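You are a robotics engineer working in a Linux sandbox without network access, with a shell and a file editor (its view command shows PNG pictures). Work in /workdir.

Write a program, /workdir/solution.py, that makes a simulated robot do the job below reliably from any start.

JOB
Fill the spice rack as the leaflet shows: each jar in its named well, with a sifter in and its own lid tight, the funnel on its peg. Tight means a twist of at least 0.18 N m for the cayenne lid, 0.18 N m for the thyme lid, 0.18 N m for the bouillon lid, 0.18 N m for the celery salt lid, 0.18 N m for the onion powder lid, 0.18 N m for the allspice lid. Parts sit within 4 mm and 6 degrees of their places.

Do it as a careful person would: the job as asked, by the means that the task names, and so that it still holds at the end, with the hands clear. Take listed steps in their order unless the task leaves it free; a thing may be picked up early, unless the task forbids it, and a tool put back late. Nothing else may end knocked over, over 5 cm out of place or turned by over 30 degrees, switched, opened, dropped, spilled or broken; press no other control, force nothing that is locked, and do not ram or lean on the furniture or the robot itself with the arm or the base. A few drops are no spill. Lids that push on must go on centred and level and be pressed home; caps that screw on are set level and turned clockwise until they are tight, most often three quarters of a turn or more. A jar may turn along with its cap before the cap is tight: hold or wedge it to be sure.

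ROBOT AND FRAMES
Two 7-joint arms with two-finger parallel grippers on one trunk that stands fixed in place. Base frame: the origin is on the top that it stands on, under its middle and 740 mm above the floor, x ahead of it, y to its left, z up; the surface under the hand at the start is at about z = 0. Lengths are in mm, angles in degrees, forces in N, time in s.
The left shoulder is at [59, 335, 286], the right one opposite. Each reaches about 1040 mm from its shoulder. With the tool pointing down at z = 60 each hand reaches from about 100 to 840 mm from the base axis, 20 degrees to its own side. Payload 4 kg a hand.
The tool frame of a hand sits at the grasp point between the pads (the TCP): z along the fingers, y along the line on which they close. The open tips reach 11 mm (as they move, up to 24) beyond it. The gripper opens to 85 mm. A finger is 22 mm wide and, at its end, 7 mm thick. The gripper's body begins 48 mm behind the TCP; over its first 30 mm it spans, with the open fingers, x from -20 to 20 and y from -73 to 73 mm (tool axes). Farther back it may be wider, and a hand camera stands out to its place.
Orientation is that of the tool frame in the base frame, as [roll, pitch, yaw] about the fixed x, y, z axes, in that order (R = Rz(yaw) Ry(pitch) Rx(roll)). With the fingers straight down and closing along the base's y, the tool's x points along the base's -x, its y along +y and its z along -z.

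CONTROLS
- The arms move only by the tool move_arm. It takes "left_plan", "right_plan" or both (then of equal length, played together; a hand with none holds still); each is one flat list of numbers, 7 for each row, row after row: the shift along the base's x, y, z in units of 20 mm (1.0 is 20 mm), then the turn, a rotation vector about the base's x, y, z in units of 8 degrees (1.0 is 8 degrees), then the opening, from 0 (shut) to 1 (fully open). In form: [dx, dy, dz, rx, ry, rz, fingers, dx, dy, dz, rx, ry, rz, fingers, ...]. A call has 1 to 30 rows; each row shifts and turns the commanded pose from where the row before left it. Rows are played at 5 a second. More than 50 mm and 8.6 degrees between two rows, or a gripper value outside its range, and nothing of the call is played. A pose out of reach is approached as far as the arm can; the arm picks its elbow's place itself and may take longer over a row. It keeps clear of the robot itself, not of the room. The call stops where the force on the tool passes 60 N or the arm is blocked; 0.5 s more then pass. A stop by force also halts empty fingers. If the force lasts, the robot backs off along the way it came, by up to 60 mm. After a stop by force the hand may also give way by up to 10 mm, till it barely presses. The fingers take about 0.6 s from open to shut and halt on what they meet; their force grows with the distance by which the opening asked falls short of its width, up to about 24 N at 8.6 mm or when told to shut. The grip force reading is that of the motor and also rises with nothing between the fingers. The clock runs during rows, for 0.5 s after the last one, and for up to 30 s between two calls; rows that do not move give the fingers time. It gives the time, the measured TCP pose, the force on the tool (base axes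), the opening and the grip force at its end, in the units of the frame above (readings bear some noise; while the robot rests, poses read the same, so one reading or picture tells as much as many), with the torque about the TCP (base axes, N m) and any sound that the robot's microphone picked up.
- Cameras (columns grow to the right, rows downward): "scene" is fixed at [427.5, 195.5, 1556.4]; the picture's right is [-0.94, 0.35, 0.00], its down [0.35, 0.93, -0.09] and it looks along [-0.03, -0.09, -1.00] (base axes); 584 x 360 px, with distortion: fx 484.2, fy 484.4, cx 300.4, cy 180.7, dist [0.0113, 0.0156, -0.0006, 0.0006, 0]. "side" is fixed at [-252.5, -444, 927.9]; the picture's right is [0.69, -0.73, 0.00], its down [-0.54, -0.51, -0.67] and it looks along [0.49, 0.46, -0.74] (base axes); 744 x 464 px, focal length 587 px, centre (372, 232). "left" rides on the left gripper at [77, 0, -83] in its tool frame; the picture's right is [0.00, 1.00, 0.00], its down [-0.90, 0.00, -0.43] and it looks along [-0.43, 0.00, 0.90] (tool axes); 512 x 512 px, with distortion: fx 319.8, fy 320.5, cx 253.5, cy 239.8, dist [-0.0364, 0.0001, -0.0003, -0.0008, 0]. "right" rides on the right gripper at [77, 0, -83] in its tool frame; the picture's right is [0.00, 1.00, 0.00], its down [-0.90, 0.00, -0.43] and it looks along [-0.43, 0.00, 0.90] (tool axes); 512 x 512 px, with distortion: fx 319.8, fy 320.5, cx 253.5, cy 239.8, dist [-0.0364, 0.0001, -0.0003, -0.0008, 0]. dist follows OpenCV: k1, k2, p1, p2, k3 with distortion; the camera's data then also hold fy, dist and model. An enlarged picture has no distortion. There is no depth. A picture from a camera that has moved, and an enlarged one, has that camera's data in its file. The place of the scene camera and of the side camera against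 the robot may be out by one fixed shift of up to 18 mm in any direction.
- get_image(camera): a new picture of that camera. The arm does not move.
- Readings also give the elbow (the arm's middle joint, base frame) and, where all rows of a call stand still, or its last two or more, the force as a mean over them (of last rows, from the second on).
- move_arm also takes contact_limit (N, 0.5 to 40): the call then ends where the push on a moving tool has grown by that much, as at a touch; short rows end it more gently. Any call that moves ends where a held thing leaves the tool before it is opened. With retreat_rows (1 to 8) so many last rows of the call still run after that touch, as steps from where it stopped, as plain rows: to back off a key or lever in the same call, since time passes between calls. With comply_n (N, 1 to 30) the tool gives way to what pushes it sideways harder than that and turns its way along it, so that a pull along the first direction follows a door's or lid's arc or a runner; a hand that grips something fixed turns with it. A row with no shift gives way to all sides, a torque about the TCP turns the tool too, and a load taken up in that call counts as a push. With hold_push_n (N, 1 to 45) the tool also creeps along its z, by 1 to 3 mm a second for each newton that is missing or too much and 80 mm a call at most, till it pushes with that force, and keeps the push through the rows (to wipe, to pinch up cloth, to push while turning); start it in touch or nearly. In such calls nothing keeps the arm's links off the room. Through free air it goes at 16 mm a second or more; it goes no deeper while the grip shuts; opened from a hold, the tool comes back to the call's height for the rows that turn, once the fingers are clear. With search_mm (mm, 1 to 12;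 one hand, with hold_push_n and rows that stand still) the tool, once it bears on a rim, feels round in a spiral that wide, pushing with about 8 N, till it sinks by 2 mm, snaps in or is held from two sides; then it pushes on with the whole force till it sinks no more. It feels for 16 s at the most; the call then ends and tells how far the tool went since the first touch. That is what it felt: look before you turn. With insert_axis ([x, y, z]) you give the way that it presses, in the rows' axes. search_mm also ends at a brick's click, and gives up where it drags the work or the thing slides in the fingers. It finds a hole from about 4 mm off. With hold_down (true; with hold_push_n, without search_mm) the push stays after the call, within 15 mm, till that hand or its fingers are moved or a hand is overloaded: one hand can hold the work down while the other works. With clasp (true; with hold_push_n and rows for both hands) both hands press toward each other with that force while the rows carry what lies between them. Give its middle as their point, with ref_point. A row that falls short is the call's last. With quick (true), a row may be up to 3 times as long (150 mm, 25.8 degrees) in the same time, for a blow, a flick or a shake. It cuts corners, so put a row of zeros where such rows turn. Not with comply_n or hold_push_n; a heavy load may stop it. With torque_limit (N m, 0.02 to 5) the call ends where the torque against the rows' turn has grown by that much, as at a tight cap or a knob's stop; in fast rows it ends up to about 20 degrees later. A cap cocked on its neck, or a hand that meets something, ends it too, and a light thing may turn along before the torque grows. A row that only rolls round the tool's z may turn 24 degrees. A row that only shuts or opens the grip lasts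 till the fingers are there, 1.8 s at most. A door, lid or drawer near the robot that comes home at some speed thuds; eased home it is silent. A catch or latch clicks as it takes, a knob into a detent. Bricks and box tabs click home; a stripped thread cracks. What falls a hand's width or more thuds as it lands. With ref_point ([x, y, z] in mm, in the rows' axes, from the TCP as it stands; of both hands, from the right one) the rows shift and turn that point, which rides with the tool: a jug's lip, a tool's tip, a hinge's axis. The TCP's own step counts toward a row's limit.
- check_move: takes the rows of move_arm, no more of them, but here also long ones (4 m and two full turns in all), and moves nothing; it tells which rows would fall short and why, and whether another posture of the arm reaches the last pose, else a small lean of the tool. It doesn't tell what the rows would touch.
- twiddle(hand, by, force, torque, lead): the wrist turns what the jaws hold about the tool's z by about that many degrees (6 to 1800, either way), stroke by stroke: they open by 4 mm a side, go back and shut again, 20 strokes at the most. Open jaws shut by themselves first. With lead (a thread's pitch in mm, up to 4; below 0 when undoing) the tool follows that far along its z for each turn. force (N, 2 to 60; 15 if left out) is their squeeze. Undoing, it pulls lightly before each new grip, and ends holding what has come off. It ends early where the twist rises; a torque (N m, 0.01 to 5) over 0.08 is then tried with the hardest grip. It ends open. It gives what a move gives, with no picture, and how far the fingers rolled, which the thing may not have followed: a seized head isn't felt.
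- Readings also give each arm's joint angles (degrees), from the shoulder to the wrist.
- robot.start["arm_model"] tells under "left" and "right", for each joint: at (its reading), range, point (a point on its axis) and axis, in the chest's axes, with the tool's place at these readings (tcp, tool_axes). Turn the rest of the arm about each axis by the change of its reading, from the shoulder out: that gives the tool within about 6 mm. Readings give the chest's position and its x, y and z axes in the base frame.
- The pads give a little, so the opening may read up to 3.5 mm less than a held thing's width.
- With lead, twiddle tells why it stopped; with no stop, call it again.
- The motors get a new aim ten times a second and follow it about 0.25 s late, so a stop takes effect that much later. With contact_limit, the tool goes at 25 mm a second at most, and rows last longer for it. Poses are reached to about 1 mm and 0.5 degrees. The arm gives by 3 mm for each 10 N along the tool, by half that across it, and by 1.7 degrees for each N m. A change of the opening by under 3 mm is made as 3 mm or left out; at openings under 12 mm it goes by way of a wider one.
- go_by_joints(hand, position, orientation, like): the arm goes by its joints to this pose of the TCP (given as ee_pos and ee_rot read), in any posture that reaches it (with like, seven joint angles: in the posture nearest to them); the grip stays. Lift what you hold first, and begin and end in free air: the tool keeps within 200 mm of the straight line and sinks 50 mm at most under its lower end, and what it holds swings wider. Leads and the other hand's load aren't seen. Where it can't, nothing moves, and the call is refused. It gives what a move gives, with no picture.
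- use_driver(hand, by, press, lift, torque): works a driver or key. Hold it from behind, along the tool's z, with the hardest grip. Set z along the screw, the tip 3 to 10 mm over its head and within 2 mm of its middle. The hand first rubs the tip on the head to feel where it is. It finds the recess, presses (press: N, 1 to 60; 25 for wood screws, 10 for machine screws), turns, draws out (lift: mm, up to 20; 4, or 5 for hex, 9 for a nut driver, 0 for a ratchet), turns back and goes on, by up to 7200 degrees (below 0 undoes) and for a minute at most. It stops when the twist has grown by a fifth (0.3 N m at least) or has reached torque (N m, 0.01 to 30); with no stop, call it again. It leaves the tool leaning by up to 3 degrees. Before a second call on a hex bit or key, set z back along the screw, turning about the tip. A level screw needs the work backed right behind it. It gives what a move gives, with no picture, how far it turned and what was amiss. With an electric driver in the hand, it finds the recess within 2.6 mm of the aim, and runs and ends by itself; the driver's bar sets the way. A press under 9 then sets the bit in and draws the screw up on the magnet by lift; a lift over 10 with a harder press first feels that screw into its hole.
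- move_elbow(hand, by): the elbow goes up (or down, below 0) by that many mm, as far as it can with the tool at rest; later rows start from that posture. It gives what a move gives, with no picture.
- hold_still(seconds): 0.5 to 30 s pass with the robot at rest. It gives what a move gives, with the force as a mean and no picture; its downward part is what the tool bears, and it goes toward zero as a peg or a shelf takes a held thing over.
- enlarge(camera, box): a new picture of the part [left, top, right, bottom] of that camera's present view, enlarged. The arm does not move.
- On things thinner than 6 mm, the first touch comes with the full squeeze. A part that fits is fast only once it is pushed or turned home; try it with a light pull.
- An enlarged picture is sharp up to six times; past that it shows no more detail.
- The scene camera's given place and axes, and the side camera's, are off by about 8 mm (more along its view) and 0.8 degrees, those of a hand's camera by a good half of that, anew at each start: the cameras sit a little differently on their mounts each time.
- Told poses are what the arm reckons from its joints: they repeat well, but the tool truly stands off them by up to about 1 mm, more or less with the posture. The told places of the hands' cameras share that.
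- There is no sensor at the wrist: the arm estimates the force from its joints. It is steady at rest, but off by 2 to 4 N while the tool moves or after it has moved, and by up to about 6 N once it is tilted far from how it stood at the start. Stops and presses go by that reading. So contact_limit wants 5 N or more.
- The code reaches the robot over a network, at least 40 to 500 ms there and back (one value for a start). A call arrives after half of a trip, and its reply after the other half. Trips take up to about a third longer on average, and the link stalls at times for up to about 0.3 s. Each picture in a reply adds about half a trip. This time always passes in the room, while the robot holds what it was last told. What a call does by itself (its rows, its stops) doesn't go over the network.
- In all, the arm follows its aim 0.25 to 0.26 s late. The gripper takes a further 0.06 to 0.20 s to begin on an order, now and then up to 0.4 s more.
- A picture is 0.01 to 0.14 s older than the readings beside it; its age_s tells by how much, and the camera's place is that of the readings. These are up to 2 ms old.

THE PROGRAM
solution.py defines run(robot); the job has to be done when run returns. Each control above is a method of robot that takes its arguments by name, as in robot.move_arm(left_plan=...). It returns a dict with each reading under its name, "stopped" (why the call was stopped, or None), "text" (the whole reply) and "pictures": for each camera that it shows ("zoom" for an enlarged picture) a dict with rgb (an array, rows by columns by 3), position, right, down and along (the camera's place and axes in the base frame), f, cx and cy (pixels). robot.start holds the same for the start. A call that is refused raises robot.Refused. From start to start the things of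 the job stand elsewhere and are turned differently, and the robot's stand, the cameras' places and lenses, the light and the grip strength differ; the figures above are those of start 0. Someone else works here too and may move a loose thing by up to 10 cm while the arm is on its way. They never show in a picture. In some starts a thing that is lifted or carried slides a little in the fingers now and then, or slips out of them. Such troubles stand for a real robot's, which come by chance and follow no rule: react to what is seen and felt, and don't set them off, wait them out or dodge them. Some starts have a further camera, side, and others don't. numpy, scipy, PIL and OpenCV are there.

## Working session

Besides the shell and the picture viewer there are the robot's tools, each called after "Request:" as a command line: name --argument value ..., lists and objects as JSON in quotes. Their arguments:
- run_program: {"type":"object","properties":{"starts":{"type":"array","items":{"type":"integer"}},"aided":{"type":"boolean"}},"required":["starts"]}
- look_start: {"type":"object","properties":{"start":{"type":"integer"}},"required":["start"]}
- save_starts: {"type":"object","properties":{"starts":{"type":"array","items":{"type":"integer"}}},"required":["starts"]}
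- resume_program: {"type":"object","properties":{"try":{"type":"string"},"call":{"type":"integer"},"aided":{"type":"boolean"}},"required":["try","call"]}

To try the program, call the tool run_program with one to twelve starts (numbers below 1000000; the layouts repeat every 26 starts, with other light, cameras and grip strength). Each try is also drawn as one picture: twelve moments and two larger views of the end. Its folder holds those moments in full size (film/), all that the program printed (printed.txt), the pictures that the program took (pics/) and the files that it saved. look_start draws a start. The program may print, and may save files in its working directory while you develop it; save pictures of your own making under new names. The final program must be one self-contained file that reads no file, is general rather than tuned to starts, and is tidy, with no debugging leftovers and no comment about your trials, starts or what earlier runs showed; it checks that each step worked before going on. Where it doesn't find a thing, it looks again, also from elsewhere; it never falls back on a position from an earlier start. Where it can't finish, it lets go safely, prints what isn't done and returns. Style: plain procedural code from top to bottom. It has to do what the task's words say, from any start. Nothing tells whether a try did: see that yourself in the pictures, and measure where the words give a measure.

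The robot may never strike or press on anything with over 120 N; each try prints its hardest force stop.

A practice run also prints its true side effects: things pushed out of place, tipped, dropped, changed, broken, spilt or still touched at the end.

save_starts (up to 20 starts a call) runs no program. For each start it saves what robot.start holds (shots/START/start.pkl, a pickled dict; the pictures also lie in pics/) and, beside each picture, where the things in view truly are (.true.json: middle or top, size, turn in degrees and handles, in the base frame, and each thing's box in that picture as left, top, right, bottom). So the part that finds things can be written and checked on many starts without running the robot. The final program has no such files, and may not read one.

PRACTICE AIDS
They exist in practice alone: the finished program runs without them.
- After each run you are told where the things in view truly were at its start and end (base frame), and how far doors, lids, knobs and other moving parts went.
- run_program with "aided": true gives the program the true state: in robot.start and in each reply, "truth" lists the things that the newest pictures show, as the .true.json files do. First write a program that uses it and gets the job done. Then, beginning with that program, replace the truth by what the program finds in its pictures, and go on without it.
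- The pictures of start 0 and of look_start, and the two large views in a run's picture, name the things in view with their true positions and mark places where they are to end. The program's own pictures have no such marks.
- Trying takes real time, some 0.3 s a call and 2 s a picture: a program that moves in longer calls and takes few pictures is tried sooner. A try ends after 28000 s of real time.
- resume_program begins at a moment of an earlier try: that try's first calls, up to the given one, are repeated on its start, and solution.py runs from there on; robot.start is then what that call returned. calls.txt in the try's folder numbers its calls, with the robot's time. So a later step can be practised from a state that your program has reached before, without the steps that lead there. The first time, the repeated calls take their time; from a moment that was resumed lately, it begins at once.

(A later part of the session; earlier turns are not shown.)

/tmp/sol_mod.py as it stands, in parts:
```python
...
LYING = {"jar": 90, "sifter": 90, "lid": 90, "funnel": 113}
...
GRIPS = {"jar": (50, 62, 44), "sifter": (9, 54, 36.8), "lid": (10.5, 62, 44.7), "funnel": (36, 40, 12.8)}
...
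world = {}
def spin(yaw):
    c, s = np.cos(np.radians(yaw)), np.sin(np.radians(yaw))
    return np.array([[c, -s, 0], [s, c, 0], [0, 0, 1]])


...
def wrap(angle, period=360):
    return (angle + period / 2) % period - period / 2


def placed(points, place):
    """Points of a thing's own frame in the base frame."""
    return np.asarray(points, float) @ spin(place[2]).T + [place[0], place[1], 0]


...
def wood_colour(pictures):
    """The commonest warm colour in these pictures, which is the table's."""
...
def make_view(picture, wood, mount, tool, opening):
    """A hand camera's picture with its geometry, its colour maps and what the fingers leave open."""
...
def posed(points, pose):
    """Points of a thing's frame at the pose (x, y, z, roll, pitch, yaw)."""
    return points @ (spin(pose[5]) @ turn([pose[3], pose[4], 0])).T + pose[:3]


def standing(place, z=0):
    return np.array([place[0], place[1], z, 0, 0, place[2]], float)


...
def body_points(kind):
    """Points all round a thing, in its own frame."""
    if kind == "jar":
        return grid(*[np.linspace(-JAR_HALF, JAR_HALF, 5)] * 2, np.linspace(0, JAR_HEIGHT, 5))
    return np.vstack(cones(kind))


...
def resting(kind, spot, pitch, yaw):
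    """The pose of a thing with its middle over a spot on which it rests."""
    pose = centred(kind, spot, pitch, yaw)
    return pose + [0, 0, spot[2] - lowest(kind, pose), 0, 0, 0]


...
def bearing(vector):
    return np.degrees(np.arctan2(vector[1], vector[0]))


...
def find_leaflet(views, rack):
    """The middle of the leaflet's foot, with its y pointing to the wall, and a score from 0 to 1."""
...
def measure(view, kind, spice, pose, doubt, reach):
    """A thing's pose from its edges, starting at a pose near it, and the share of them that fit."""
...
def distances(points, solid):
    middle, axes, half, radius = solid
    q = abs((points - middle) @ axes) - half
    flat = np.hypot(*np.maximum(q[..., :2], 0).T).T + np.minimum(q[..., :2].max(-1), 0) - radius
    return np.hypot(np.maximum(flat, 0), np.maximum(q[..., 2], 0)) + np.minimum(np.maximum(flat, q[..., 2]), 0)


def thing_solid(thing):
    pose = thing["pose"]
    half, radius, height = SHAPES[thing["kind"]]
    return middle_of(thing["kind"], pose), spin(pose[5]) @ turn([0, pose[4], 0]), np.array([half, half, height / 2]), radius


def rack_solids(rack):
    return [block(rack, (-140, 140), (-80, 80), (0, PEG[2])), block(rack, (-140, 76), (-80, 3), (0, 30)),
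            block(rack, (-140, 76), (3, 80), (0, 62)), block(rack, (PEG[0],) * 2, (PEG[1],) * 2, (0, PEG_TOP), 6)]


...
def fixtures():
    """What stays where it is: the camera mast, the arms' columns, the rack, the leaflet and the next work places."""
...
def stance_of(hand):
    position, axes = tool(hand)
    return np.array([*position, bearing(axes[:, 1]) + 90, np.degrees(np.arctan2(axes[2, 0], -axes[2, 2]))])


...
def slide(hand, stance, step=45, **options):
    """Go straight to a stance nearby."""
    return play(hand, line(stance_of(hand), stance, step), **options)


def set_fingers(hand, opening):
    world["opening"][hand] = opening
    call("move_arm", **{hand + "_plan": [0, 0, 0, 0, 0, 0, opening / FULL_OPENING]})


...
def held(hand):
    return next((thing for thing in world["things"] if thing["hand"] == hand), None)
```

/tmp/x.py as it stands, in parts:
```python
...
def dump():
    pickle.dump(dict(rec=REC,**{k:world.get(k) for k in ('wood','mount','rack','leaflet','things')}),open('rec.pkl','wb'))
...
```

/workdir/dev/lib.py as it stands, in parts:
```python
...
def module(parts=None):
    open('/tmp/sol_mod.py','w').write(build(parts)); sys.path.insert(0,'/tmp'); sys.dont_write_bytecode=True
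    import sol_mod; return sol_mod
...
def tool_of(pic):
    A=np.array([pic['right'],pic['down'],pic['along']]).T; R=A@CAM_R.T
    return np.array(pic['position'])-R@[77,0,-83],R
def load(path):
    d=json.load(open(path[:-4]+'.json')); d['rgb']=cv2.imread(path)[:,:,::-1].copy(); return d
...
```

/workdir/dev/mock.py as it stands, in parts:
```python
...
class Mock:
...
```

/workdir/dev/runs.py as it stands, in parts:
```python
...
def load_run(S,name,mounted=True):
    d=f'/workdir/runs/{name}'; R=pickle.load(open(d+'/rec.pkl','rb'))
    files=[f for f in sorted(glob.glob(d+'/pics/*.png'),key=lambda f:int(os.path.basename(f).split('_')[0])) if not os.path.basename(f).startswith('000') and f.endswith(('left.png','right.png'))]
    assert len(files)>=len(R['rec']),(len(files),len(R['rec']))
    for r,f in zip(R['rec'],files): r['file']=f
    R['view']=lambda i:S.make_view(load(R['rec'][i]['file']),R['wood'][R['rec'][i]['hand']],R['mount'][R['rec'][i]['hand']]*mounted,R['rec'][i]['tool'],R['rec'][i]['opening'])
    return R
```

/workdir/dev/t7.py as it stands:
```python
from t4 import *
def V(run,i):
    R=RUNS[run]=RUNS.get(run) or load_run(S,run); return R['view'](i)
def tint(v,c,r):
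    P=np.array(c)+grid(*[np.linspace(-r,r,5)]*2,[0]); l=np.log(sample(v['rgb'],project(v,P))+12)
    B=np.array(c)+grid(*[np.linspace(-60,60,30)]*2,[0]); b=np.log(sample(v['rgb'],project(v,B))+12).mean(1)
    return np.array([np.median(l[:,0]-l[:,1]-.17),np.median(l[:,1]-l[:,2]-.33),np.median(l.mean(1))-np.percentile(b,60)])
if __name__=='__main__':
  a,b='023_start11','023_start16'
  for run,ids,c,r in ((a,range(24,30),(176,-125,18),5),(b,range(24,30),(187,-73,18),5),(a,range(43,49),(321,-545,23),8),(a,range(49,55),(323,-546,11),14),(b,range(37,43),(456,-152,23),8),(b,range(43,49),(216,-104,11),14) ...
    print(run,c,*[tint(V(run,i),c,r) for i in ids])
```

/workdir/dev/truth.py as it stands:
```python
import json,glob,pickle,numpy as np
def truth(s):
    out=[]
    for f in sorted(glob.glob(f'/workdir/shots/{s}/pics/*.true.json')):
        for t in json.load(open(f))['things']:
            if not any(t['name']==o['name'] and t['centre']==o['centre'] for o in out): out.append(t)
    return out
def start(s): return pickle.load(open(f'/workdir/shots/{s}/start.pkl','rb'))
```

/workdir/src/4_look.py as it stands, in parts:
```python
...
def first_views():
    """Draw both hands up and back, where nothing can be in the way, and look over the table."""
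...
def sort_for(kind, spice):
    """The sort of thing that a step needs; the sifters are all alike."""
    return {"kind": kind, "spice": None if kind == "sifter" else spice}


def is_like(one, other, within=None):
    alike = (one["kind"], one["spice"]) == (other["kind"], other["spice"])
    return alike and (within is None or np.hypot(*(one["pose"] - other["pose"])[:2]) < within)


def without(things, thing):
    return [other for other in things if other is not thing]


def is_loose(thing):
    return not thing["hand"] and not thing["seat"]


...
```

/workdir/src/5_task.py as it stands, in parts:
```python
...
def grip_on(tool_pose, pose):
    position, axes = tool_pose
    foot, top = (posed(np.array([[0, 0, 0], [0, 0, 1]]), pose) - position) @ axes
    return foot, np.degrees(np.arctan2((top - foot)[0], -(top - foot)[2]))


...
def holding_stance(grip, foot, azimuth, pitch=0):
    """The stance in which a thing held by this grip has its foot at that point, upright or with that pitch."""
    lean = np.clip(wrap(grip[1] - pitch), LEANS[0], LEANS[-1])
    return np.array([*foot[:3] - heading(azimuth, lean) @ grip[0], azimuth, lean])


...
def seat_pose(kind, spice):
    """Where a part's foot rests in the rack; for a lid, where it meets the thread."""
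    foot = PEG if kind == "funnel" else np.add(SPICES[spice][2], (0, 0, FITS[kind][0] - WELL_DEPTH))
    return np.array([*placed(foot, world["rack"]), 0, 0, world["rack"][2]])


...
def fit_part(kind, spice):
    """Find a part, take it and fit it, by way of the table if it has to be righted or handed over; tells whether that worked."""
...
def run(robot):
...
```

View /workdir/v/a.png

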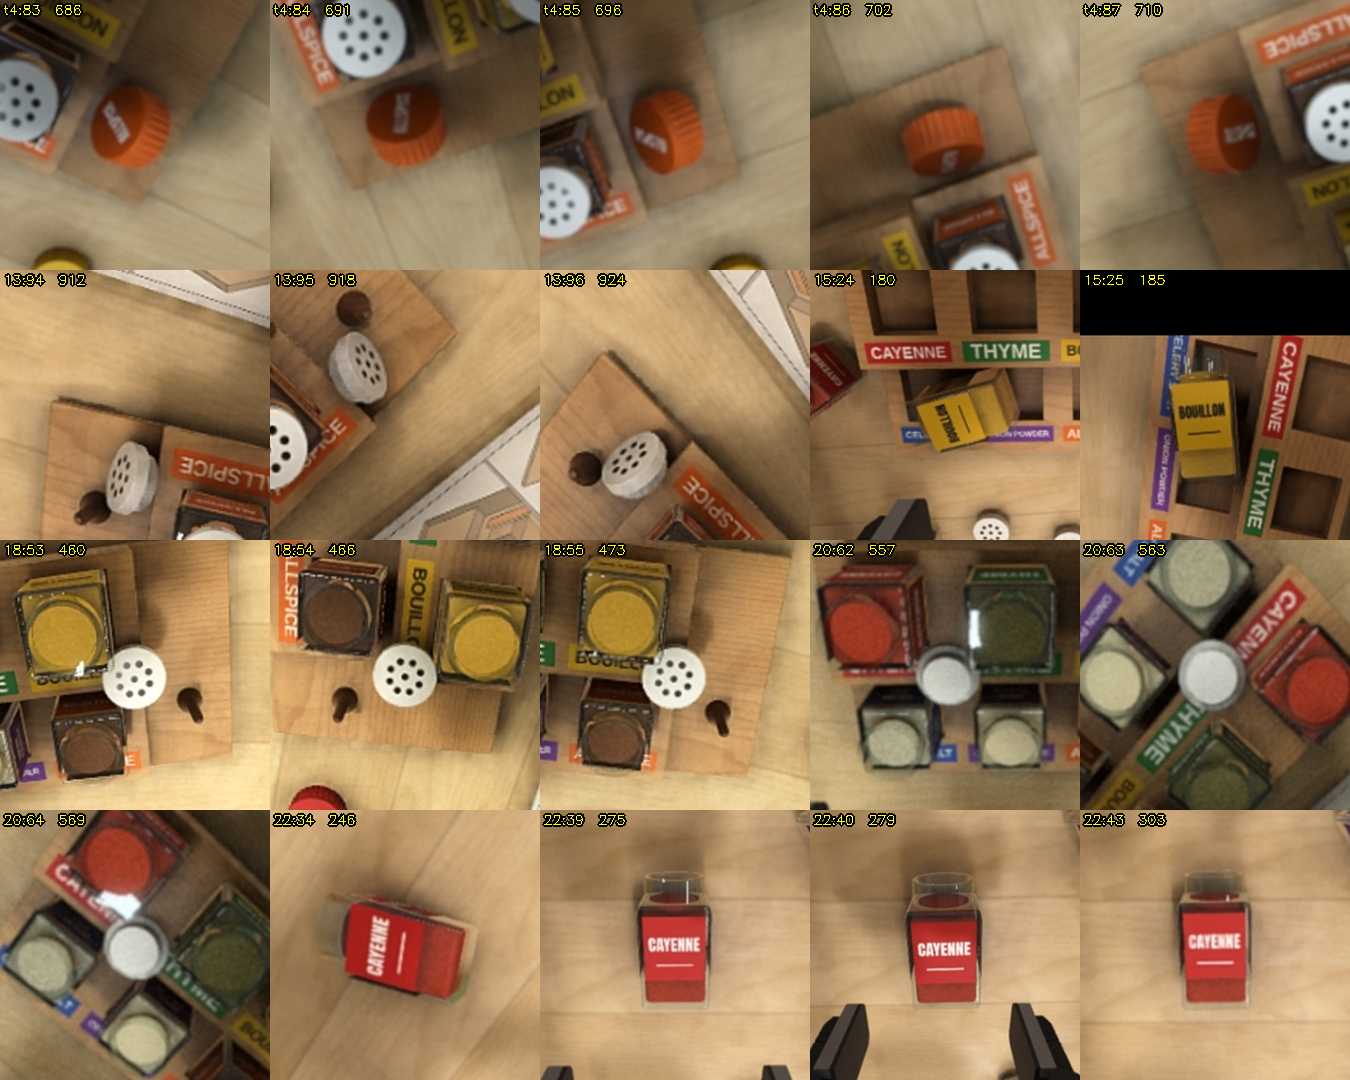

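```bash
cd /workdir/dev; cat > mklayouts.py <<'E'
# collect the complete list of things per layout from recorded runs; fill in missing lids for the others
from lib import *
from truth import *
import os
S=module(); out={}
for d in sorted(glob.glob('/workdir/runs/02[0-9]_start*')):
    n=int(d.split('start')[1])%26
    if not os.path.exists(d+'/rec.pkl'): continue
    R=pickle.load(open(d+'/rec.pkl','rb'))
    for r in R['rec']:
        if len(r['things'])==19 and not any(t['seat'] or t['hand'] or t['pose'][4] for t in r['things']):
            out[n]=dict(rack=r['rack'],leaflet=R['leaflet'],things=[dict(kind=t['kind'],spice=t['spice'],pose=t['pose']) for t in r['things']]); break
print(sorted(out)); rng=np.random.default_rng(0)
for n in range(26):
    if n in out: continue
    st=start(n);T=truth(n);rk=[t for t in T if 'rack' in t['name']][0];rp=np.array((*rk['centre'][:2],rk['yaw']),float)
    vs=[S.make_view(st['pictures'][h],S.wood_colour([st['pictures'][h]]),np.zeros(6),tool_of(st['pictures'][h]),85) for h in S.HANDS]
    sc,l=S.find_leaflet(vs,rp)
    if sc<.25:
        away=rp[2]+(0 if (S.spin(rp[2])@[0,1,0])[:2]@rp[:2]>0 else 180);l=np.array([*S.placed((0,100,0),(*rp[:2],away))[:2],away])
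    th=[]
    for t in T:
        if 'rack' in t['name']: continue
        kind=t['name'].split()[-1];sp=' '.join(t['name'].split()[:-1]) if kind in('jar','lid') else None
        th.append(dict(kind=kind,spice=sp,pose=S.standing((*t['centre'][:2],t['yaw']))))
    S.world.update(rack=rp,leaflet=l); lids=np.array([t['pose'][:2] for t in th if t['kind']=='lid'])
    for sp in S.SPICES:
        while not any(t['kind']=='lid' and t['spice']==sp for t in th):
            p=lids.mean(0)+rng.normal(0,90,2)
            if min(S.distances(np.array([*p,z]),s) for z in (10,80) for s in S.fixtures()+[S.thing_solid(t) for t in th])>48: th.append(dict(kind='lid',spice=sp,pose=S.standing((*p,0))))
    out[n]=dict(rack=rp,leaflet=l,things=th); print(n,len(th),round(sc,2),end='; ')
pickle.dump(out,open('layouts.pkl','wb'))
E
python3 mklayouts.py
cat > mockdrop.py <<'E'
# mockdrop.py first count [v]: random fallen things, perfect sight; or "mockdrop.py whole n n n" for whole jobs
from lib import *
from mock import Mock
import time,copy,collections
S=module();np.set_printoptions(precision=0,suppress=True,linewidth=200)
W=S.world;verbose='v' in sys.argv; LAY=pickle.load(open('/workdir/dev/layouts.pkl','rb')); N=collections.Counter()
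def note(*a):
    if verbose: print('  ',W['readings']['t'],*a)
    if a[0]=='take': N['take']+=1
S.note=note
def bearings(n):
    L=copy.deepcopy(LAY[n]);S.first_views();W.update(rack=L['rack'],leaflet=L['leaflet'],things=[dict(t,hand=None,seat=None,known_at=t['pose'][:3]) for t in L['things']])
    W['ground']=[t['pose'][:2] for t in W['things']]; return True
S.snapshot=lambda h:None; S.take_note=lambda *v:None; S.locate=lambda v,t:t['pose']; S.look_for=lambda *a,**k:None
S.look_again=lambda h,t:None; S.sits=lambda h,t:True; S.holds=lambda h,k:True
S.take_aim=lambda h,t,sp:S.seat_pose(t['kind'],sp)
def insert(h,t,seat,az,n): S.slide(h,S.holding_stance(t['grip'],seat,az));return True
S.insert=insert
def tighten(h,l):
    s=S.stance_of(h);S.set_fingers(h,60);S.slide(h,s-[0,0,5,60,0]);return True
S.tighten=tighten
_t=S.travel
def travel(h,g):
    ok=_t(h,g)
    if not ok: N['no travel']+=1; note('NO TRAVEL',h,np.array(g),'from',S.stance_of(h),S.held(h) and S.held(h)['kind'])
    return ok
S.travel=travel
_s=S.set_down
def set_down(h,t,*tk):
    p=t['pose'].copy();_s(h,t,*tk);N['relay']+=1;note('relay',h,t['kind'],t['spice'],p,'->',t['pose'],t['hand'])
S.set_down=set_down
_r=S.reading; CL=[None]
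def reading(h,n):
    if n=='grip_width' and CL[0]: return np.array(CL[0])
    if n=='grip_width' and S.held(h): return np.array(S.GRIPS[S.held(h)['kind']][2])
    return _r(h,n)
_c=S.close_on
def close_on(h,t,*a):
    CL[0]=S.GRIPS[t['kind']][2]; r=_c(h,t,*a); CL[0]=None; return r
S.close_on=close_on; S.reading=reading
STEPS=[("jar",s) for s in S.SPICES]+[("sifter",s) for s in S.SPICES]+[("lid",s) for s in S.LID_ORDER]+[("funnel",None)]
def setup(n):
    m=Mock(n); S.get_bearings=lambda:bearings(n) and False
    import io,contextlib
    with contextlib.redirect_stdout(io.StringIO()): S.run(m)
    return m
def seat_steps(k):
    for kind,sp in STEPS[:k]:
        t=next(t for t in W['things'] if S.is_loose(t) and S.is_like(t,S.sort_for(kind,sp))); t.update(seat=(kind,sp),pose=S.seat_pose(kind,sp)-[0,0,5*(kind=='lid'),0,0,0])
def case(seed):
    rng=np.random.default_rng(seed); n=int(rng.integers(26)); k=int(rng.integers(19)); m=setup(n); seat_steps(k); kind,sp=STEPS[k]
    t=next(t for t in W['things'] if S.is_loose(t) and S.is_like(t,S.sort_for(kind,sp))); others=S.without(W['things'],t)
    if kind=='sifter':
        for o in others:
            if o['kind']=='sifter' and S.is_loose(o): o['spice']='other'
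    solids=S.fixtures()+[S.thing_solid(o) for o in others]; seat=S.seat_pose(kind,sp)
    for _ in range(3000):
        p=t['pose'][:2]+(seat-t['pose'])[:2]*min(rng.uniform(0,1.3),1)+rng.normal(0,rng.choice([40,70,130]),2)
        z=max([0]+[s[0][2]+s[2][2] for s in S.rack_solids(W['rack'])[:3] if S.distances(np.array([*p,s[0][2]]),s)<0])
        pitch=rng.choice({'jar':[0,90,90,90],'sifter':[0,180,S.LYING['sifter']],'lid':[0,180,90],'funnel':[0,113,113]}[kind])
        pose=S.resting(kind,np.array([*p,z]),pitch,rng.uniform(0,360)); pts=S.posed(S.body_points(kind),pose)+[0,0,.5]
        inner=np.vstack([pts,(pts+pts.mean(0))/2])
        if p[0]>-60 and min(S.distances(inner,s).min() for s in solids)>0: break
    t['pose']=pose; N.clear(); t0=time.time(); r0=m.r['t']
    ok=S.fit_part(kind,sp); rel=(np.array([*p,0])-[*W['rack'][:2],0])@S.spin(W['rack'][2])
    if not ok or verbose or N['take']>4: print(seed,'OK' if ok else 'FAIL','layout',n,kind,sp,'at',p,'z',z,'pitch',pitch,'yaw',round(pose[5]),'rack frame',rel[:2],dict(N),'t',round(m.r['t']-r0),'cpu',round(time.time()-t0),flush=True)
    return ok,N['take']
if __name__=='__main__':
    if sys.argv[1]=='whole':
        for n in [int(a) for a in sys.argv[2:] if a!='v']:
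            t=time.time();m=Mock(n);N.clear();S.get_bearings=lambda:bearings(n);print('== layout',n,end=' ');S.run(m);print('      t',m.r['t'],dict(N),'cpu',round(time.time()-t),flush=True)
    else:
        a,c=int(sys.argv[1]),int(sys.argv[2]); r=np.array([case(s) for s in range(a,a+c)]); print('ok',r[:,0].sum(),'of',c,'mean takes',r[:,1].mean().round(2))
E
(timeout 550 python3 mockdrop.py 0 100 > /tmp/m0.txt 2>&1 & timeout 550 python3 mockdrop.py 100 100 > /tmp/m1.txt 2>&1; wait); cat /tmp/m0.txt /tmp/m1.txt | grep -v MOCK | cut -c1-190
```

```text
[0, 1, 2, 3, 4, 5, 6, 7, 8, 9, 10, 11, 12, 13, 15, 16, 18, 20, 22, 25]
14 19 0.97; 17 19 0.94; 19 19 0.93; 21 19 0.57; 23 19 0.97; 24 19 0.72; 5 FAIL layout 17 lid bouillon at [304. -17.] z 0 pitch 90 yaw 313 rack frame [  75. -106.] {} t 0 cpu 0
21 FAIL layout 7 lid celery salt at [488. 127.] z 0 pitch 90 yaw 353 rack frame [-14. 105.] {} t 0 cpu 0
29 FAIL layout 24 jar bouillon at [389. 346.] z 0 pitch 90 yaw 350 rack frame [-176.  -17.] {} t 0 cpu 0
35 FAIL layout 2 sifter bouillon at [491. 194.] z 0 pitch 90 yaw 0 rack frame [-61. 128.] {} t 0 cpu 0
61 FAIL layout 10 sifter thyme at [488.  52.] z 62.0 pitch 90 yaw 241 rack frame [10. 76.] {} t 0 cpu 0
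62 FAIL layout 11 sifter celery salt at [ 315. -178.] z 0 pitch 90 yaw 333 rack frame [  27. -101.] {} t 0 cpu 0
78 FAIL layout 19 sifter thyme at [398. 146.] z 62.0 pitch 180 yaw 205 rack frame [-66.   9.] {} t 0 cpu 1
81 FAIL layout 1 sifter cayenne at [293. -21.] z 0 pitch 90 yaw 181 rack frame [117. -89.] {} t 0 cpu 0
85 FAIL layout 18 jar bouillon at [338. 448.] z 0 pitch 90 yaw 51 rack frame [-285.  -16.] {} t 0 cpu 0
90 FAIL layout 17 sifter thyme at [497. 126.] z 0 pitch 90 yaw 47 rack frame [-36. 107.] {} t 0 cpu 0
94 FAIL layout 1 jar onion powder at [357. 140.] z 30.0 pitch 90 yaw 94 rack frame [-42. -23.] {} t 0 cpu 0
ok 89 of 100 mean takes 1.93
104 FAIL layout 18 lid bouillon at [498. 229.] z 0 pitch 90 yaw 174 rack frame [-46. 111.] {} t 0 cpu 0
105 FAIL layout 7 lid allspice at [374.  -9.] z 12.0 pitch 90 yaw 79 rack frame [128.  -1.] {} t 0 cpu 0
109 FAIL layout 14 sifter onion powder at [290. 137.] z 0 pitch 90 yaw 70 rack frame [ -98. -109.] {} t 0 cpu 0
118 FAIL layout 10 lid cayenne at [498. 183.] z 0 pitch 180 yaw 172 rack frame [-118.  103.] {} t 0 cpu 2
119 FAIL layout 11 funnel None at [ 374. -246.] z 12.0 pitch 113 yaw 9 rack frame [100. -48.] {} t 0 cpu 0
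126 FAIL layout 7 jar bouillon at [195.  36.] z 0 pitch 90 yaw 120 rack frame [  93. -183.] {} t 0 cpu 0
128 FAIL layout 18 lid allspice at [501. 238.] z 0 pitch 180 yaw 211 rack frame [-55. 116.] {} t 0 cpu 1
145 FAIL layout 13 sifter celery salt at [ 408. -617.] z 0 pitch 90 yaw 245 rack frame [-274.    8.] {} t 0 cpu 0
147 FAIL layout 1 funnel None at [322. -36.] z 12.0 pitch 113 yaw 102 rack frame [133. -60.] {} t 0 cpu 0
148 FAIL layout 2 lid allspice at [444.   3.] z 12.0 pitch 90 yaw 340 rack frame [107.  28.] {} t 0 cpu 0
150 FAIL layout 13 jar bouillon at [ 341. -167.] z 0 pitch 90 yaw 211 rack frame [179.  38.] {} t 0 cpu 0
151 FAIL layout 18 sifter allspice at [436.  45.] z 12.0 pitch 90 yaw 172 rack frame [127.  23.] {} t 0 cpu 0
165 FAIL layout 15 sifter cayenne at [355. 225.] z 0 pitch 90 yaw 43 rack frame [-157.  -73.] {} t 0 cpu 0
173 FAIL layout 21 jar thyme at [540. 128.] z 0 pitch 90 yaw 257 rack frame [-118.  126.] {} t 0 cpu 0
174 FAIL layout 9 lid cayenne at [469. 179.] z 0 pitch 90 yaw 5 rack frame [-27. 127.] {} t 0 cpu 0
187 FAIL layout 14 jar onion powder at [318. 211.] z 0 pitch 90 yaw 208 rack frame [-166.  -70.] {} t 0 cpu 0
ok 84 of 100 mean takes 1.93
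```

```bash
cd /workdir/dev; cat > t20.py <<'E'
# held-thing measurement with slides, on all recorded aim pictures
from t7 import *
import re,collections
out=collections.defaultdict(list)
for d in sorted(glob.glob('/workdir/runs/02[145]_start*')):
    run=d.split('/')[-1]
    if not os.path.exists(d+'/rec.pkl'): continue
    R=load_run(S,run); last=None
    for i,r in enumerate(R['rec']):
        th=[t for t in r['things'] if t['hand']==r['hand']]
        if not th or th[0]['seat']: last=None; continue
        t=th[0]; key=(t['kind'],t['spice']); first=key!=last; last=key
        if not first or abs(t['grip'][1])>8: continue
        v=R['view'](i); pos,ax=r['tool']; az=bearing(ax[:,1])+90; ln=np.degrees(np.arctan2(ax[2,0],-ax[2,2]))
        p=np.array([*pos+ax@t['grip'][0],0,wrap(t['grip'][1]-ln),az]); kind=t['kind']
        res=[]
        for s in (0,4,8,12,16,20) if kind=='jar' else (0,3,6,9):
            q,f=measure(v,kind,t['spice'],p-[0,0,s,0,0,0],(2,4,3,0,3,0) if len(sys.argv)>1 else (4,4,1,0,3,0),3); g=grip_on(r['tool'],q); res.append((f-.004*s,f,s,*(g[0]-t['grip'][0]),g[1]-t['grip'][1]))
        b=np.array(max(res)); out[kind].append(b)
        if b[2]>0 or abs(b[5])>2.5 or b[1]<.8: print(run,i,round(r['t']),kind,b[1:],'| s=0:',np.array(res[0][1:]))
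for k,a in out.items():
    a=np.array(a); a=a[a[:,2]==0]; print(k,len(a),'mean',a[:,[1,3,4,5,6]].mean(0),'sd',a[:,[1,3,4,5,6]].std(0))
E
python3 t20.py > /tmp/a.txt & python3 t20.py 1 > /tmp/b.txt; wait; cut -c1-160 /tmp/a.txt; echo; cut -c1-160 /tmp/b.txt
```

```text
021_start10 74 622 lid [ 0.53  0.   -1.45  0.41 -0.21 -1.01] | s=0: [ 0.53  0.   -1.45  0.41 -0.21 -1.01]
021_start10 86 843 lid [ 0.97  3.   -1.43 -0.44  1.66  1.76] | s=0: [ 0.92  0.   -0.28 -0.6   0.35 -0.4 ]
021_start12 78 699 lid [ 0.64  0.    0.37  0.51 -0.18  0.73] | s=0: [ 0.64  0.    0.37  0.51 -0.18  0.73]
021_start7 55 494 sifter [ 1.    3.   -1.6  -0.86  2.49  0.9 ] | s=0: [ 0.99  0.    0.6  -0.63  0.05 -0.27]
021_start7 63 569 sifter [ 0.94  3.   -1.05  0.6   2.41  0.8 ] | s=0: [ 0.93  0.    0.94  0.8   0.23 -0.57]
021_start7 75 691 sifter [ 0.79  0.   -1.22 -0.78  0.01  0.06] | s=0: [ 0.79  0.   -1.22 -0.78  0.01  0.06]
021_start8 90 924 lid [ 1.    3.   -1.68  0.78  1.18  1.86] | s=0: [ 0.97  0.   -0.73  0.65  0.08  0.01]
024_start0 76 565 lid [ 0.64  0.    0.22 -0.33 -0.51  0.91] | s=0: [ 0.64  0.    0.22 -0.33 -0.51  0.91]
024_start20 31 214 jar [ 1.    4.   -1.87  0.89  3.49  1.53] | s=0: [ 0.83  0.    2.01 -0.05  0.61 -0.26]
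024_start20 123 1002 lid [0.97 3.   1.34 0.71 3.04 0.24] | s=0: [ 0.94  0.    2.73  0.82  1.54 -2.72]
024_start28 38 306 jar [ 0.7  12.    2.5   0.63 12.09 -2.17] | s=0: [0.57 0.   0.73 0.94 0.05 0.77]
024_start4 134 1174 lid [ 0.94  3.   -2.69  0.43  1.58  1.83] | s=0: [ 0.89  0.   -1.44  0.61  0.25 -0.27]
024_start5 36 249 jar [ 0.98  4.    0.97 -1.2   4.32  0.92] | s=0: [ 0.74  0.   -0.52 -1.23 -0.75  2.15]
024_start5 70 518 sifter [ 0.99  6.   -3.23  0.18  5.37  1.56] | s=0: [ 0.96  0.    1.28  0.29  0.13 -0.53]
024_start5 76 563 sifter [ 1.    3.   -2.06 -1.12  2.64  0.66] | s=0: [ 0.99  0.    0.09 -1.01  0.24 -0.55]
024_start6 92 949 lid [ 0.72  0.   -1.33 -0.54 -0.75  1.55] | s=0: [ 0.72  0.   -1.33 -0.54 -0.75  1.55]
025_start13 99 948 lid [ 0.78  0.   -0.7   0.38 -0.29  0.89] | s=0: [ 0.78  0.   -0.7   0.38 -0.29  0.89]
025_start15 163 1725 lid [ 0.77  0.   -0.34 -0.16  0.08 -0.33] | s=0: [ 0.77  0.   -0.34 -0.16  0.08 -0.33]
025_start20 30 232 jar [ 0.72 20.    2.08  0.46 19.53 -0.86] | s=0: [0.6  0.   2.27 0.89 0.12 0.66]
025_start20 44 372 jar [ 0.98  4.   -0.77 -0.31  3.93  1.04] | s=0: [ 0.93  0.    0.77 -1.02 -0.1   1.82]
025_start20 108 1123 lid [ 0.56  3.   -3.12  0.06  2.71 -1.44] | s=0: [ 0.53  0.   -1.74  0.16 -0.17 -0.84]
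025_start22 105 774 sifter [ 0.99  3.   -2.6  -0.94  2.49  1.32] | s=0: [ 0.97  0.   -0.19 -0.95 -0.05 -0.08]
025_start22 112 816 sifter [ 0.75  0.    0.43 -0.86 -0.1  -0.1 ] | s=0: [ 0.75  0.    0.43 -0.86 -0.1  -0.1 ]
025_start22 201 1592 lid [ 0.74  0.   -1.92 -0.22 -1.21  2.22] | s=0: [ 0.74  0.   -1.92 -0.22 -1.21  2.22]
025_start4 77 607 sifter [ 0.89  3.   -3.67  1.41  2.38  1.2 ] | s=0: [ 0.88  0.   -1.33  1.1  -0.13 -0.05]
025_start4 222 2230 funnel [ 0.73  0.    0.75 -0.4  -0.15 -0.12] | s=0: [ 0.73  0.    0.75 -0.4  -0.15 -0.12]
025_start4 238 2450 funnel [ 0.78  0.    0.49 -0.71 -0.23  0.55] | s=0: [ 0.78  0.    0.49 -0.71 -0.23  0.55]
025_start9 96 697 sifter [ 0.89  3.   -2.05 -1.4   2.48  1.06] | s=0: [ 0.88  0.    0.27 -1.16  0.07 -0.18]
025_start9 103 754 sifter [ 0.79  0.    0.17  0.35 -0.03 -0.1 ] | s=0: [ 0.79  0.    0.17  0.35 -0.03 -0.1 ]
025_start9 110 802 sifter [ 0.75  0.   -0.12  0.3   0.    0.01] | s=0: [ 0.75  0.   -0.12  0.3   0.    0.01]
jar 138 mean [ 0.96  0.1   0.08 -0.7   0.06] sd [0.03 0.6  0.66 0.55 0.59]
sifter 114 mean [ 0.98 -0.06  0.24  0.07 -0.28] sd [0.06 0.62 0.63 0.11 0.31]
lid 113 mean [ 0.94 -0.2   0.1  -0.14  0.23] sd [0.09 0.7  0.53 0.36 0.54]
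funnel 29 mean [ 0.87  0.15  0.17 -0.13  0.2 ] sd [0.07 0.52 0.43 0.12 0.3 ]

021_start10 28 252 jar [ 1.    4.   -0.68  0.11 -1.06  0.19] | s=0: [ 0.98  0.   -0.6   0.15 -1.18  0.17]
021_start10 74 622 lid [ 0.97  0.    0.19  0.27 -4.55  1.03] | s=0: [ 0.97  0.    0.19  0.27 -4.55  1.03]
021_start12 35 333 jar [ 0.95  4.    0.76 -0.2  -0.85  0.06] | s=0: [ 0.93  0.    0.8  -0.21 -0.85 -0.01]
021_start12 78 699 lid [ 0.72  0.    0.61  0.42 -0.67  0.63] | s=0: [ 0.72  0.    0.61  0.42 -0.67  0.63]
021_start12 92 975 lid [ 0.92  3.   -0.38 -0.81 -0.14  0.35] | s=0: [ 0.89  0.   -0.23 -0.79 -0.27  0.08]
021_start16 39 358 jar [ 1.    4.    0.11  0.1  -0.48  0.17] | s=0: [ 0.98  0.    2.08  0.2  -0.47 -3.07]
021_start16 87 811 lid [ 1.    3.   -0.97  1.35  0.55  0.17] | s=0: [ 0.97  0.   -0.74  1.37  0.3  -0.24]
021_start7 47 426 jar [ 0.93  4.   -0.97 -1.47 -0.83  0.3 ] | s=0: [ 0.9   0.   -0.94 -1.48 -0.9   0.31]
021_start7 75 691 sifter [ 0.81  3.   -2.55 -0.94  1.4   0.95] | s=0: [ 0.79  0.   -1.03 -0.77 -0.18 -0.1 ]
021_start7 93 964 lid [ 0.92  3.    0.58 -0.73 -0.    0.83] | s=0: [ 0.89  0.    0.76 -0.76 -0.18  0.4 ]
021_start7 97 1031 lid [ 1.    6.   -0.12 -1.09  0.32  0.43] | s=0: [ 0.97  0.    0.25 -1.03 -0.11 -0.14]
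021_start8 90 924 lid [ 1.    3.   -0.89  0.65  0.25  0.38] | s=0: [ 0.97  0.   -0.76  0.65  0.12  0.07]
021_start8 94 998 lid [ 0.97  0.   -0.42 -0.25 -2.97  0.33] | s=0: [ 0.97  0.   -0.42 -0.25 -2.97  0.33]
024_start0 32 213 jar [ 0.95  0.    1.36  1.1  -2.69  0.13] | s=0: [ 0.95  0.    1.36  1.1  -2.69  0.13]
024_start0 76 565 lid [ 0.69  3.    0.23 -0.18 -0.44  0.84] | s=0: [ 0.67  0.    0.74 -0.27 -1.19  0.04]
024_start20 31 214 jar [ 1.    0.   -1.75  0.87  3.33  1.51] | s=0: [ 1.    0.   -1.75  0.87  3.33  1.51]
024_start20 119 930 lid [ 1.    3.    0.26  0.43 -0.22  0.24] | s=0: [ 0.94  0.    0.39  0.46 -0.45  0.24]
024_start20 123 1002 lid [0.97 0.   1.35 0.72 3.03 0.21] | s=0: [0.97 0.   1.35 0.72 3.03 0.21]
024_start20 131 1161 lid [ 0.92  3.   -1.22  0.09  0.19 -0.22] | s=0: [ 0.89  0.   -1.    0.13 -0.07 -0.61]
024_start28 38 306 jar [ 0.73 12.    1.98  0.6  12.38 -1.9 ] | s=0: [0.57 0.   0.57 0.87 0.07 0.86]
024_start3 100 938 lid [ 1.    3.   -0.85  0.94  0.26  0.42] | s=0: [ 0.97  0.   -0.7   0.96  0.09  0.12]
024_start4 140 1264 lid [ 0.94  3.   -0.86  0.16 -0.06  0.4 ] | s=0: [ 0.92  0.   -0.67  0.19 -0.27  0.13]
024_start5 36 249 jar [ 0.93  4.    1.18 -1.01  2.6   1.45] | s=0: [ 0.76  0.   -0.22 -1.16 -1.97  2.38]
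024_start6 24 187 jar [1.   0.   0.3  0.02 2.81 0.28] | s=0: [1.   0.   0.3  0.02 2.81 0.28]
024_start6 76 662 lid [ 0.94  6.   -0.39 -0.8   0.75  0.73] | s=0: [ 0.92  0.   -0.03 -0.76  0.38  0.08]
024_start6 88 875 lid [ 0.97  3.   -0.41  0.12  0.39  0.36] | s=0: [ 0.94  0.   -0.17  0.15  0.13 -0.02]
025_start13 32 268 jar [ 0.98  4.    0.02 -0.54 -0.58  0.18] | s=0: [ 0.95  0.    0.16 -0.46 -0.77  0.16]
025_start13 112 1159 lid [ 0.97  6.    0.08 -0.04  0.67  1.28] | s=0: [ 0.94  0.    0.76  0.16 -0.06  0.32]
025_start15 68 612 jar [ 1.    4.   -0.13  1.38  0.32  0.32] | s=0: [ 0.98  0.   -0.13  1.38  0.3   0.32]
025_start15 80 766 jar [1.   0.   0.56 0.3  3.74 0.49] | s=0: [1.   0.   0.56 0.3  3.74 0.49]
025_start15 163 1725 lid [ 0.77  0.   -0.34 -0.16  0.1  -0.37] | s=0: [ 0.77  0.   -0.34 -0.16  0.1  -0.37]
025_start15 167 1787 funnel [0.85 3.   0.01 0.6  0.76 1.8 ] | s=0: [ 0.82  0.    0.47  0.63 -0.42  0.78]
025_start18 88 873 lid [ 1.    3.    0.73 -0.03 -0.02  0.32] | s=0: [ 0.97  0.    0.89 -0.05 -0.21  0.02]
025_start18 106 1145 funnel [ 0.94  3.   -0.16  0.16  1.06  0.05] | s=0: [0.91 0.   0.05 0.14 0.02 0.77]
025_start20 30 232 jar [ 0.78 20.    2.59  0.4  17.24 -0.42] | s=0: [ 0.6   0.    2.8   1.01  0.37 -0.61]
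025_start20 44 372 jar [ 0.98  4.   -0.75 -0.3   3.83  1.07] | s=0: [ 0.95  0.   -0.72 -0.3   3.74  1.09]
025_start20 54 507 jar [ 0.93  4.    0.08  0.53 -1.17  0.17] | s=0: [ 0.88  0.   -0.02  0.52 -1.12  0.23]
025_start20 88 816 lid [ 1.    3.    0.65 -0.28 -0.41  0.49] | s=0: [ 0.97  0.    0.73 -0.3  -0.62  0.64]
025_start20 108 1123 lid [ 0.91  0.   -0.13  0.24 -4.18  1.49] | s=0: [ 0.91  0.   -0.13  0.24 -4.18  1.49]
025_start22 105 774 sifter [ 0.99  3.   -1.5  -0.95  1.3   0.77] | s=0: [ 0.97  0.    0.02 -0.94 -0.26 -0.22]
025_start22 112 816 sifter [ 0.76  0.    0.77 -0.88 -0.47 -0.27] | s=0: [ 0.76  0.    0.77 -0.88 -0.47 -0.27]
025_start22 201 1592 lid [ 0.97  0.   -0.46  0.25 -2.95  0.74] | s=0: [ 0.97  0.   -0.46  0.25 -2.95  0.74]
025_start4 77 607 sifter [ 0.89  3.   -2.42  1.23  0.98  0.66] | s=0: [ 0.88  0.   -1.19  1.07 -0.3  -0.07]
025_start4 115 1100 lid [ 0.92  3.   -1.21  0.57  0.15  0.48] | s=0: [ 0.89  0.   -1.02  0.59 -0.08  0.17]
025_start4 230 2338 funnel [ 0.79  0.    1.19 -0.13 -0.67 -0.03] | s=0: [ 0.79  0.    1.19 -0.13 -0.67 -0.03]
025_start4 247 2583 funnel [0.81 3.   0.11 0.14 0.56 1.7 ] | s=0: [ 0.78  0.    0.61  0.09 -0.57  0.28]
025_start9 96 697 sifter [ 0.89  3.   -1.04 -1.29  1.4   0.59] | s=0: [ 0.88  0.    0.4  -1.15 -0.04 -0.33]
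025_start9 103 754 sifter [ 0.79  0.    0.46  0.36 -0.32 -0.33] | s=0: [ 0.79  0.    0.46  0.36 -0.32 -0.33]
025_start9 110 802 sifter [ 0.75  0.   -0.03  0.31 -0.07 -0.12] | s=0: [ 0.75  0.   -0.03  0.31 -0.07 -0.12]
jar 132 mean [ 0.97  0.14  0.08 -0.82  0.13] sd [0.03 0.57 0.65 0.89 0.46]
sifter 117 mean [ 0.98 -0.    0.24  0.07 -0.34] sd [0.06 0.67 0.63 0.34 0.26]
lid 102 mean [ 0.95 -0.12  0.13 -0.29  0.13] sd [0.06 0.65 0.48 0.93 0.35]
funnel 26 mean [ 0.88  0.21  0.16 -0.39  0.34] sd [0.06 0.56 0.43 0.34 0.45]
```

```bash
cd /workdir; ls; wc -l src/*.py; ls dev runs 2>/dev/null | head -100
```

```text
dev
pics
runs
shots
solution.py
src
src_bak1
src_bak2
src_bak3
src_bak4
src_bak5
start0
v
  142 src/1_model.py
  570 src/2_vision.py
  335 src/3_motion.py
  265 src/4_look.py
  459 src/5_task.py
 1771 total
dev:
ba.py
build.py
cam.py
col.py
drop2.py
droptest.py
e1.py
e2.py
e3.py
e4.py
e5.py
ed.py
eval_rack.py
eval_runs.py
eval_shots.py
exp1.py
exp2.py
exp3.py
exp4.py
exp5.py
exp6.py
exp7.py
exp_common.py
explore1.py
fliptest.py
layouts.pkl
lg.sh
lib.py
m1.py
m2.py
m25.npy
m3.py
meas.py
mk.sh
mklayouts.py
mock.py
mockdrop.py
mocktask.py
mont.py
nb.py
pv.py
rec.py
runs.py
t1.py
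t10.py
t11.py
t12.py
t13.py
t14.py
t15.py
t16.py
t17.py
t2.py
t20.py
t3.py
t4.py
t5.py
t6.py
t7.py
t8.py
t9.py
truth.py

runs:
003_start25
004_start25
007_start20
008_start25
009_start25
010_start25
011_start25
012_start25
013_start25
014_start25
015_start25
016_start25
017_start25
018_start0
018_start1
018_start20
018_start25
018_start4
018_start6
019_start20
020_start0
020_start2
020_start25
021_start10
021_start11
021_start12
021_start13
021_start14
021_start15
021_start16
021_start3
021_start5
021_start7
021_start8
021_start9
```

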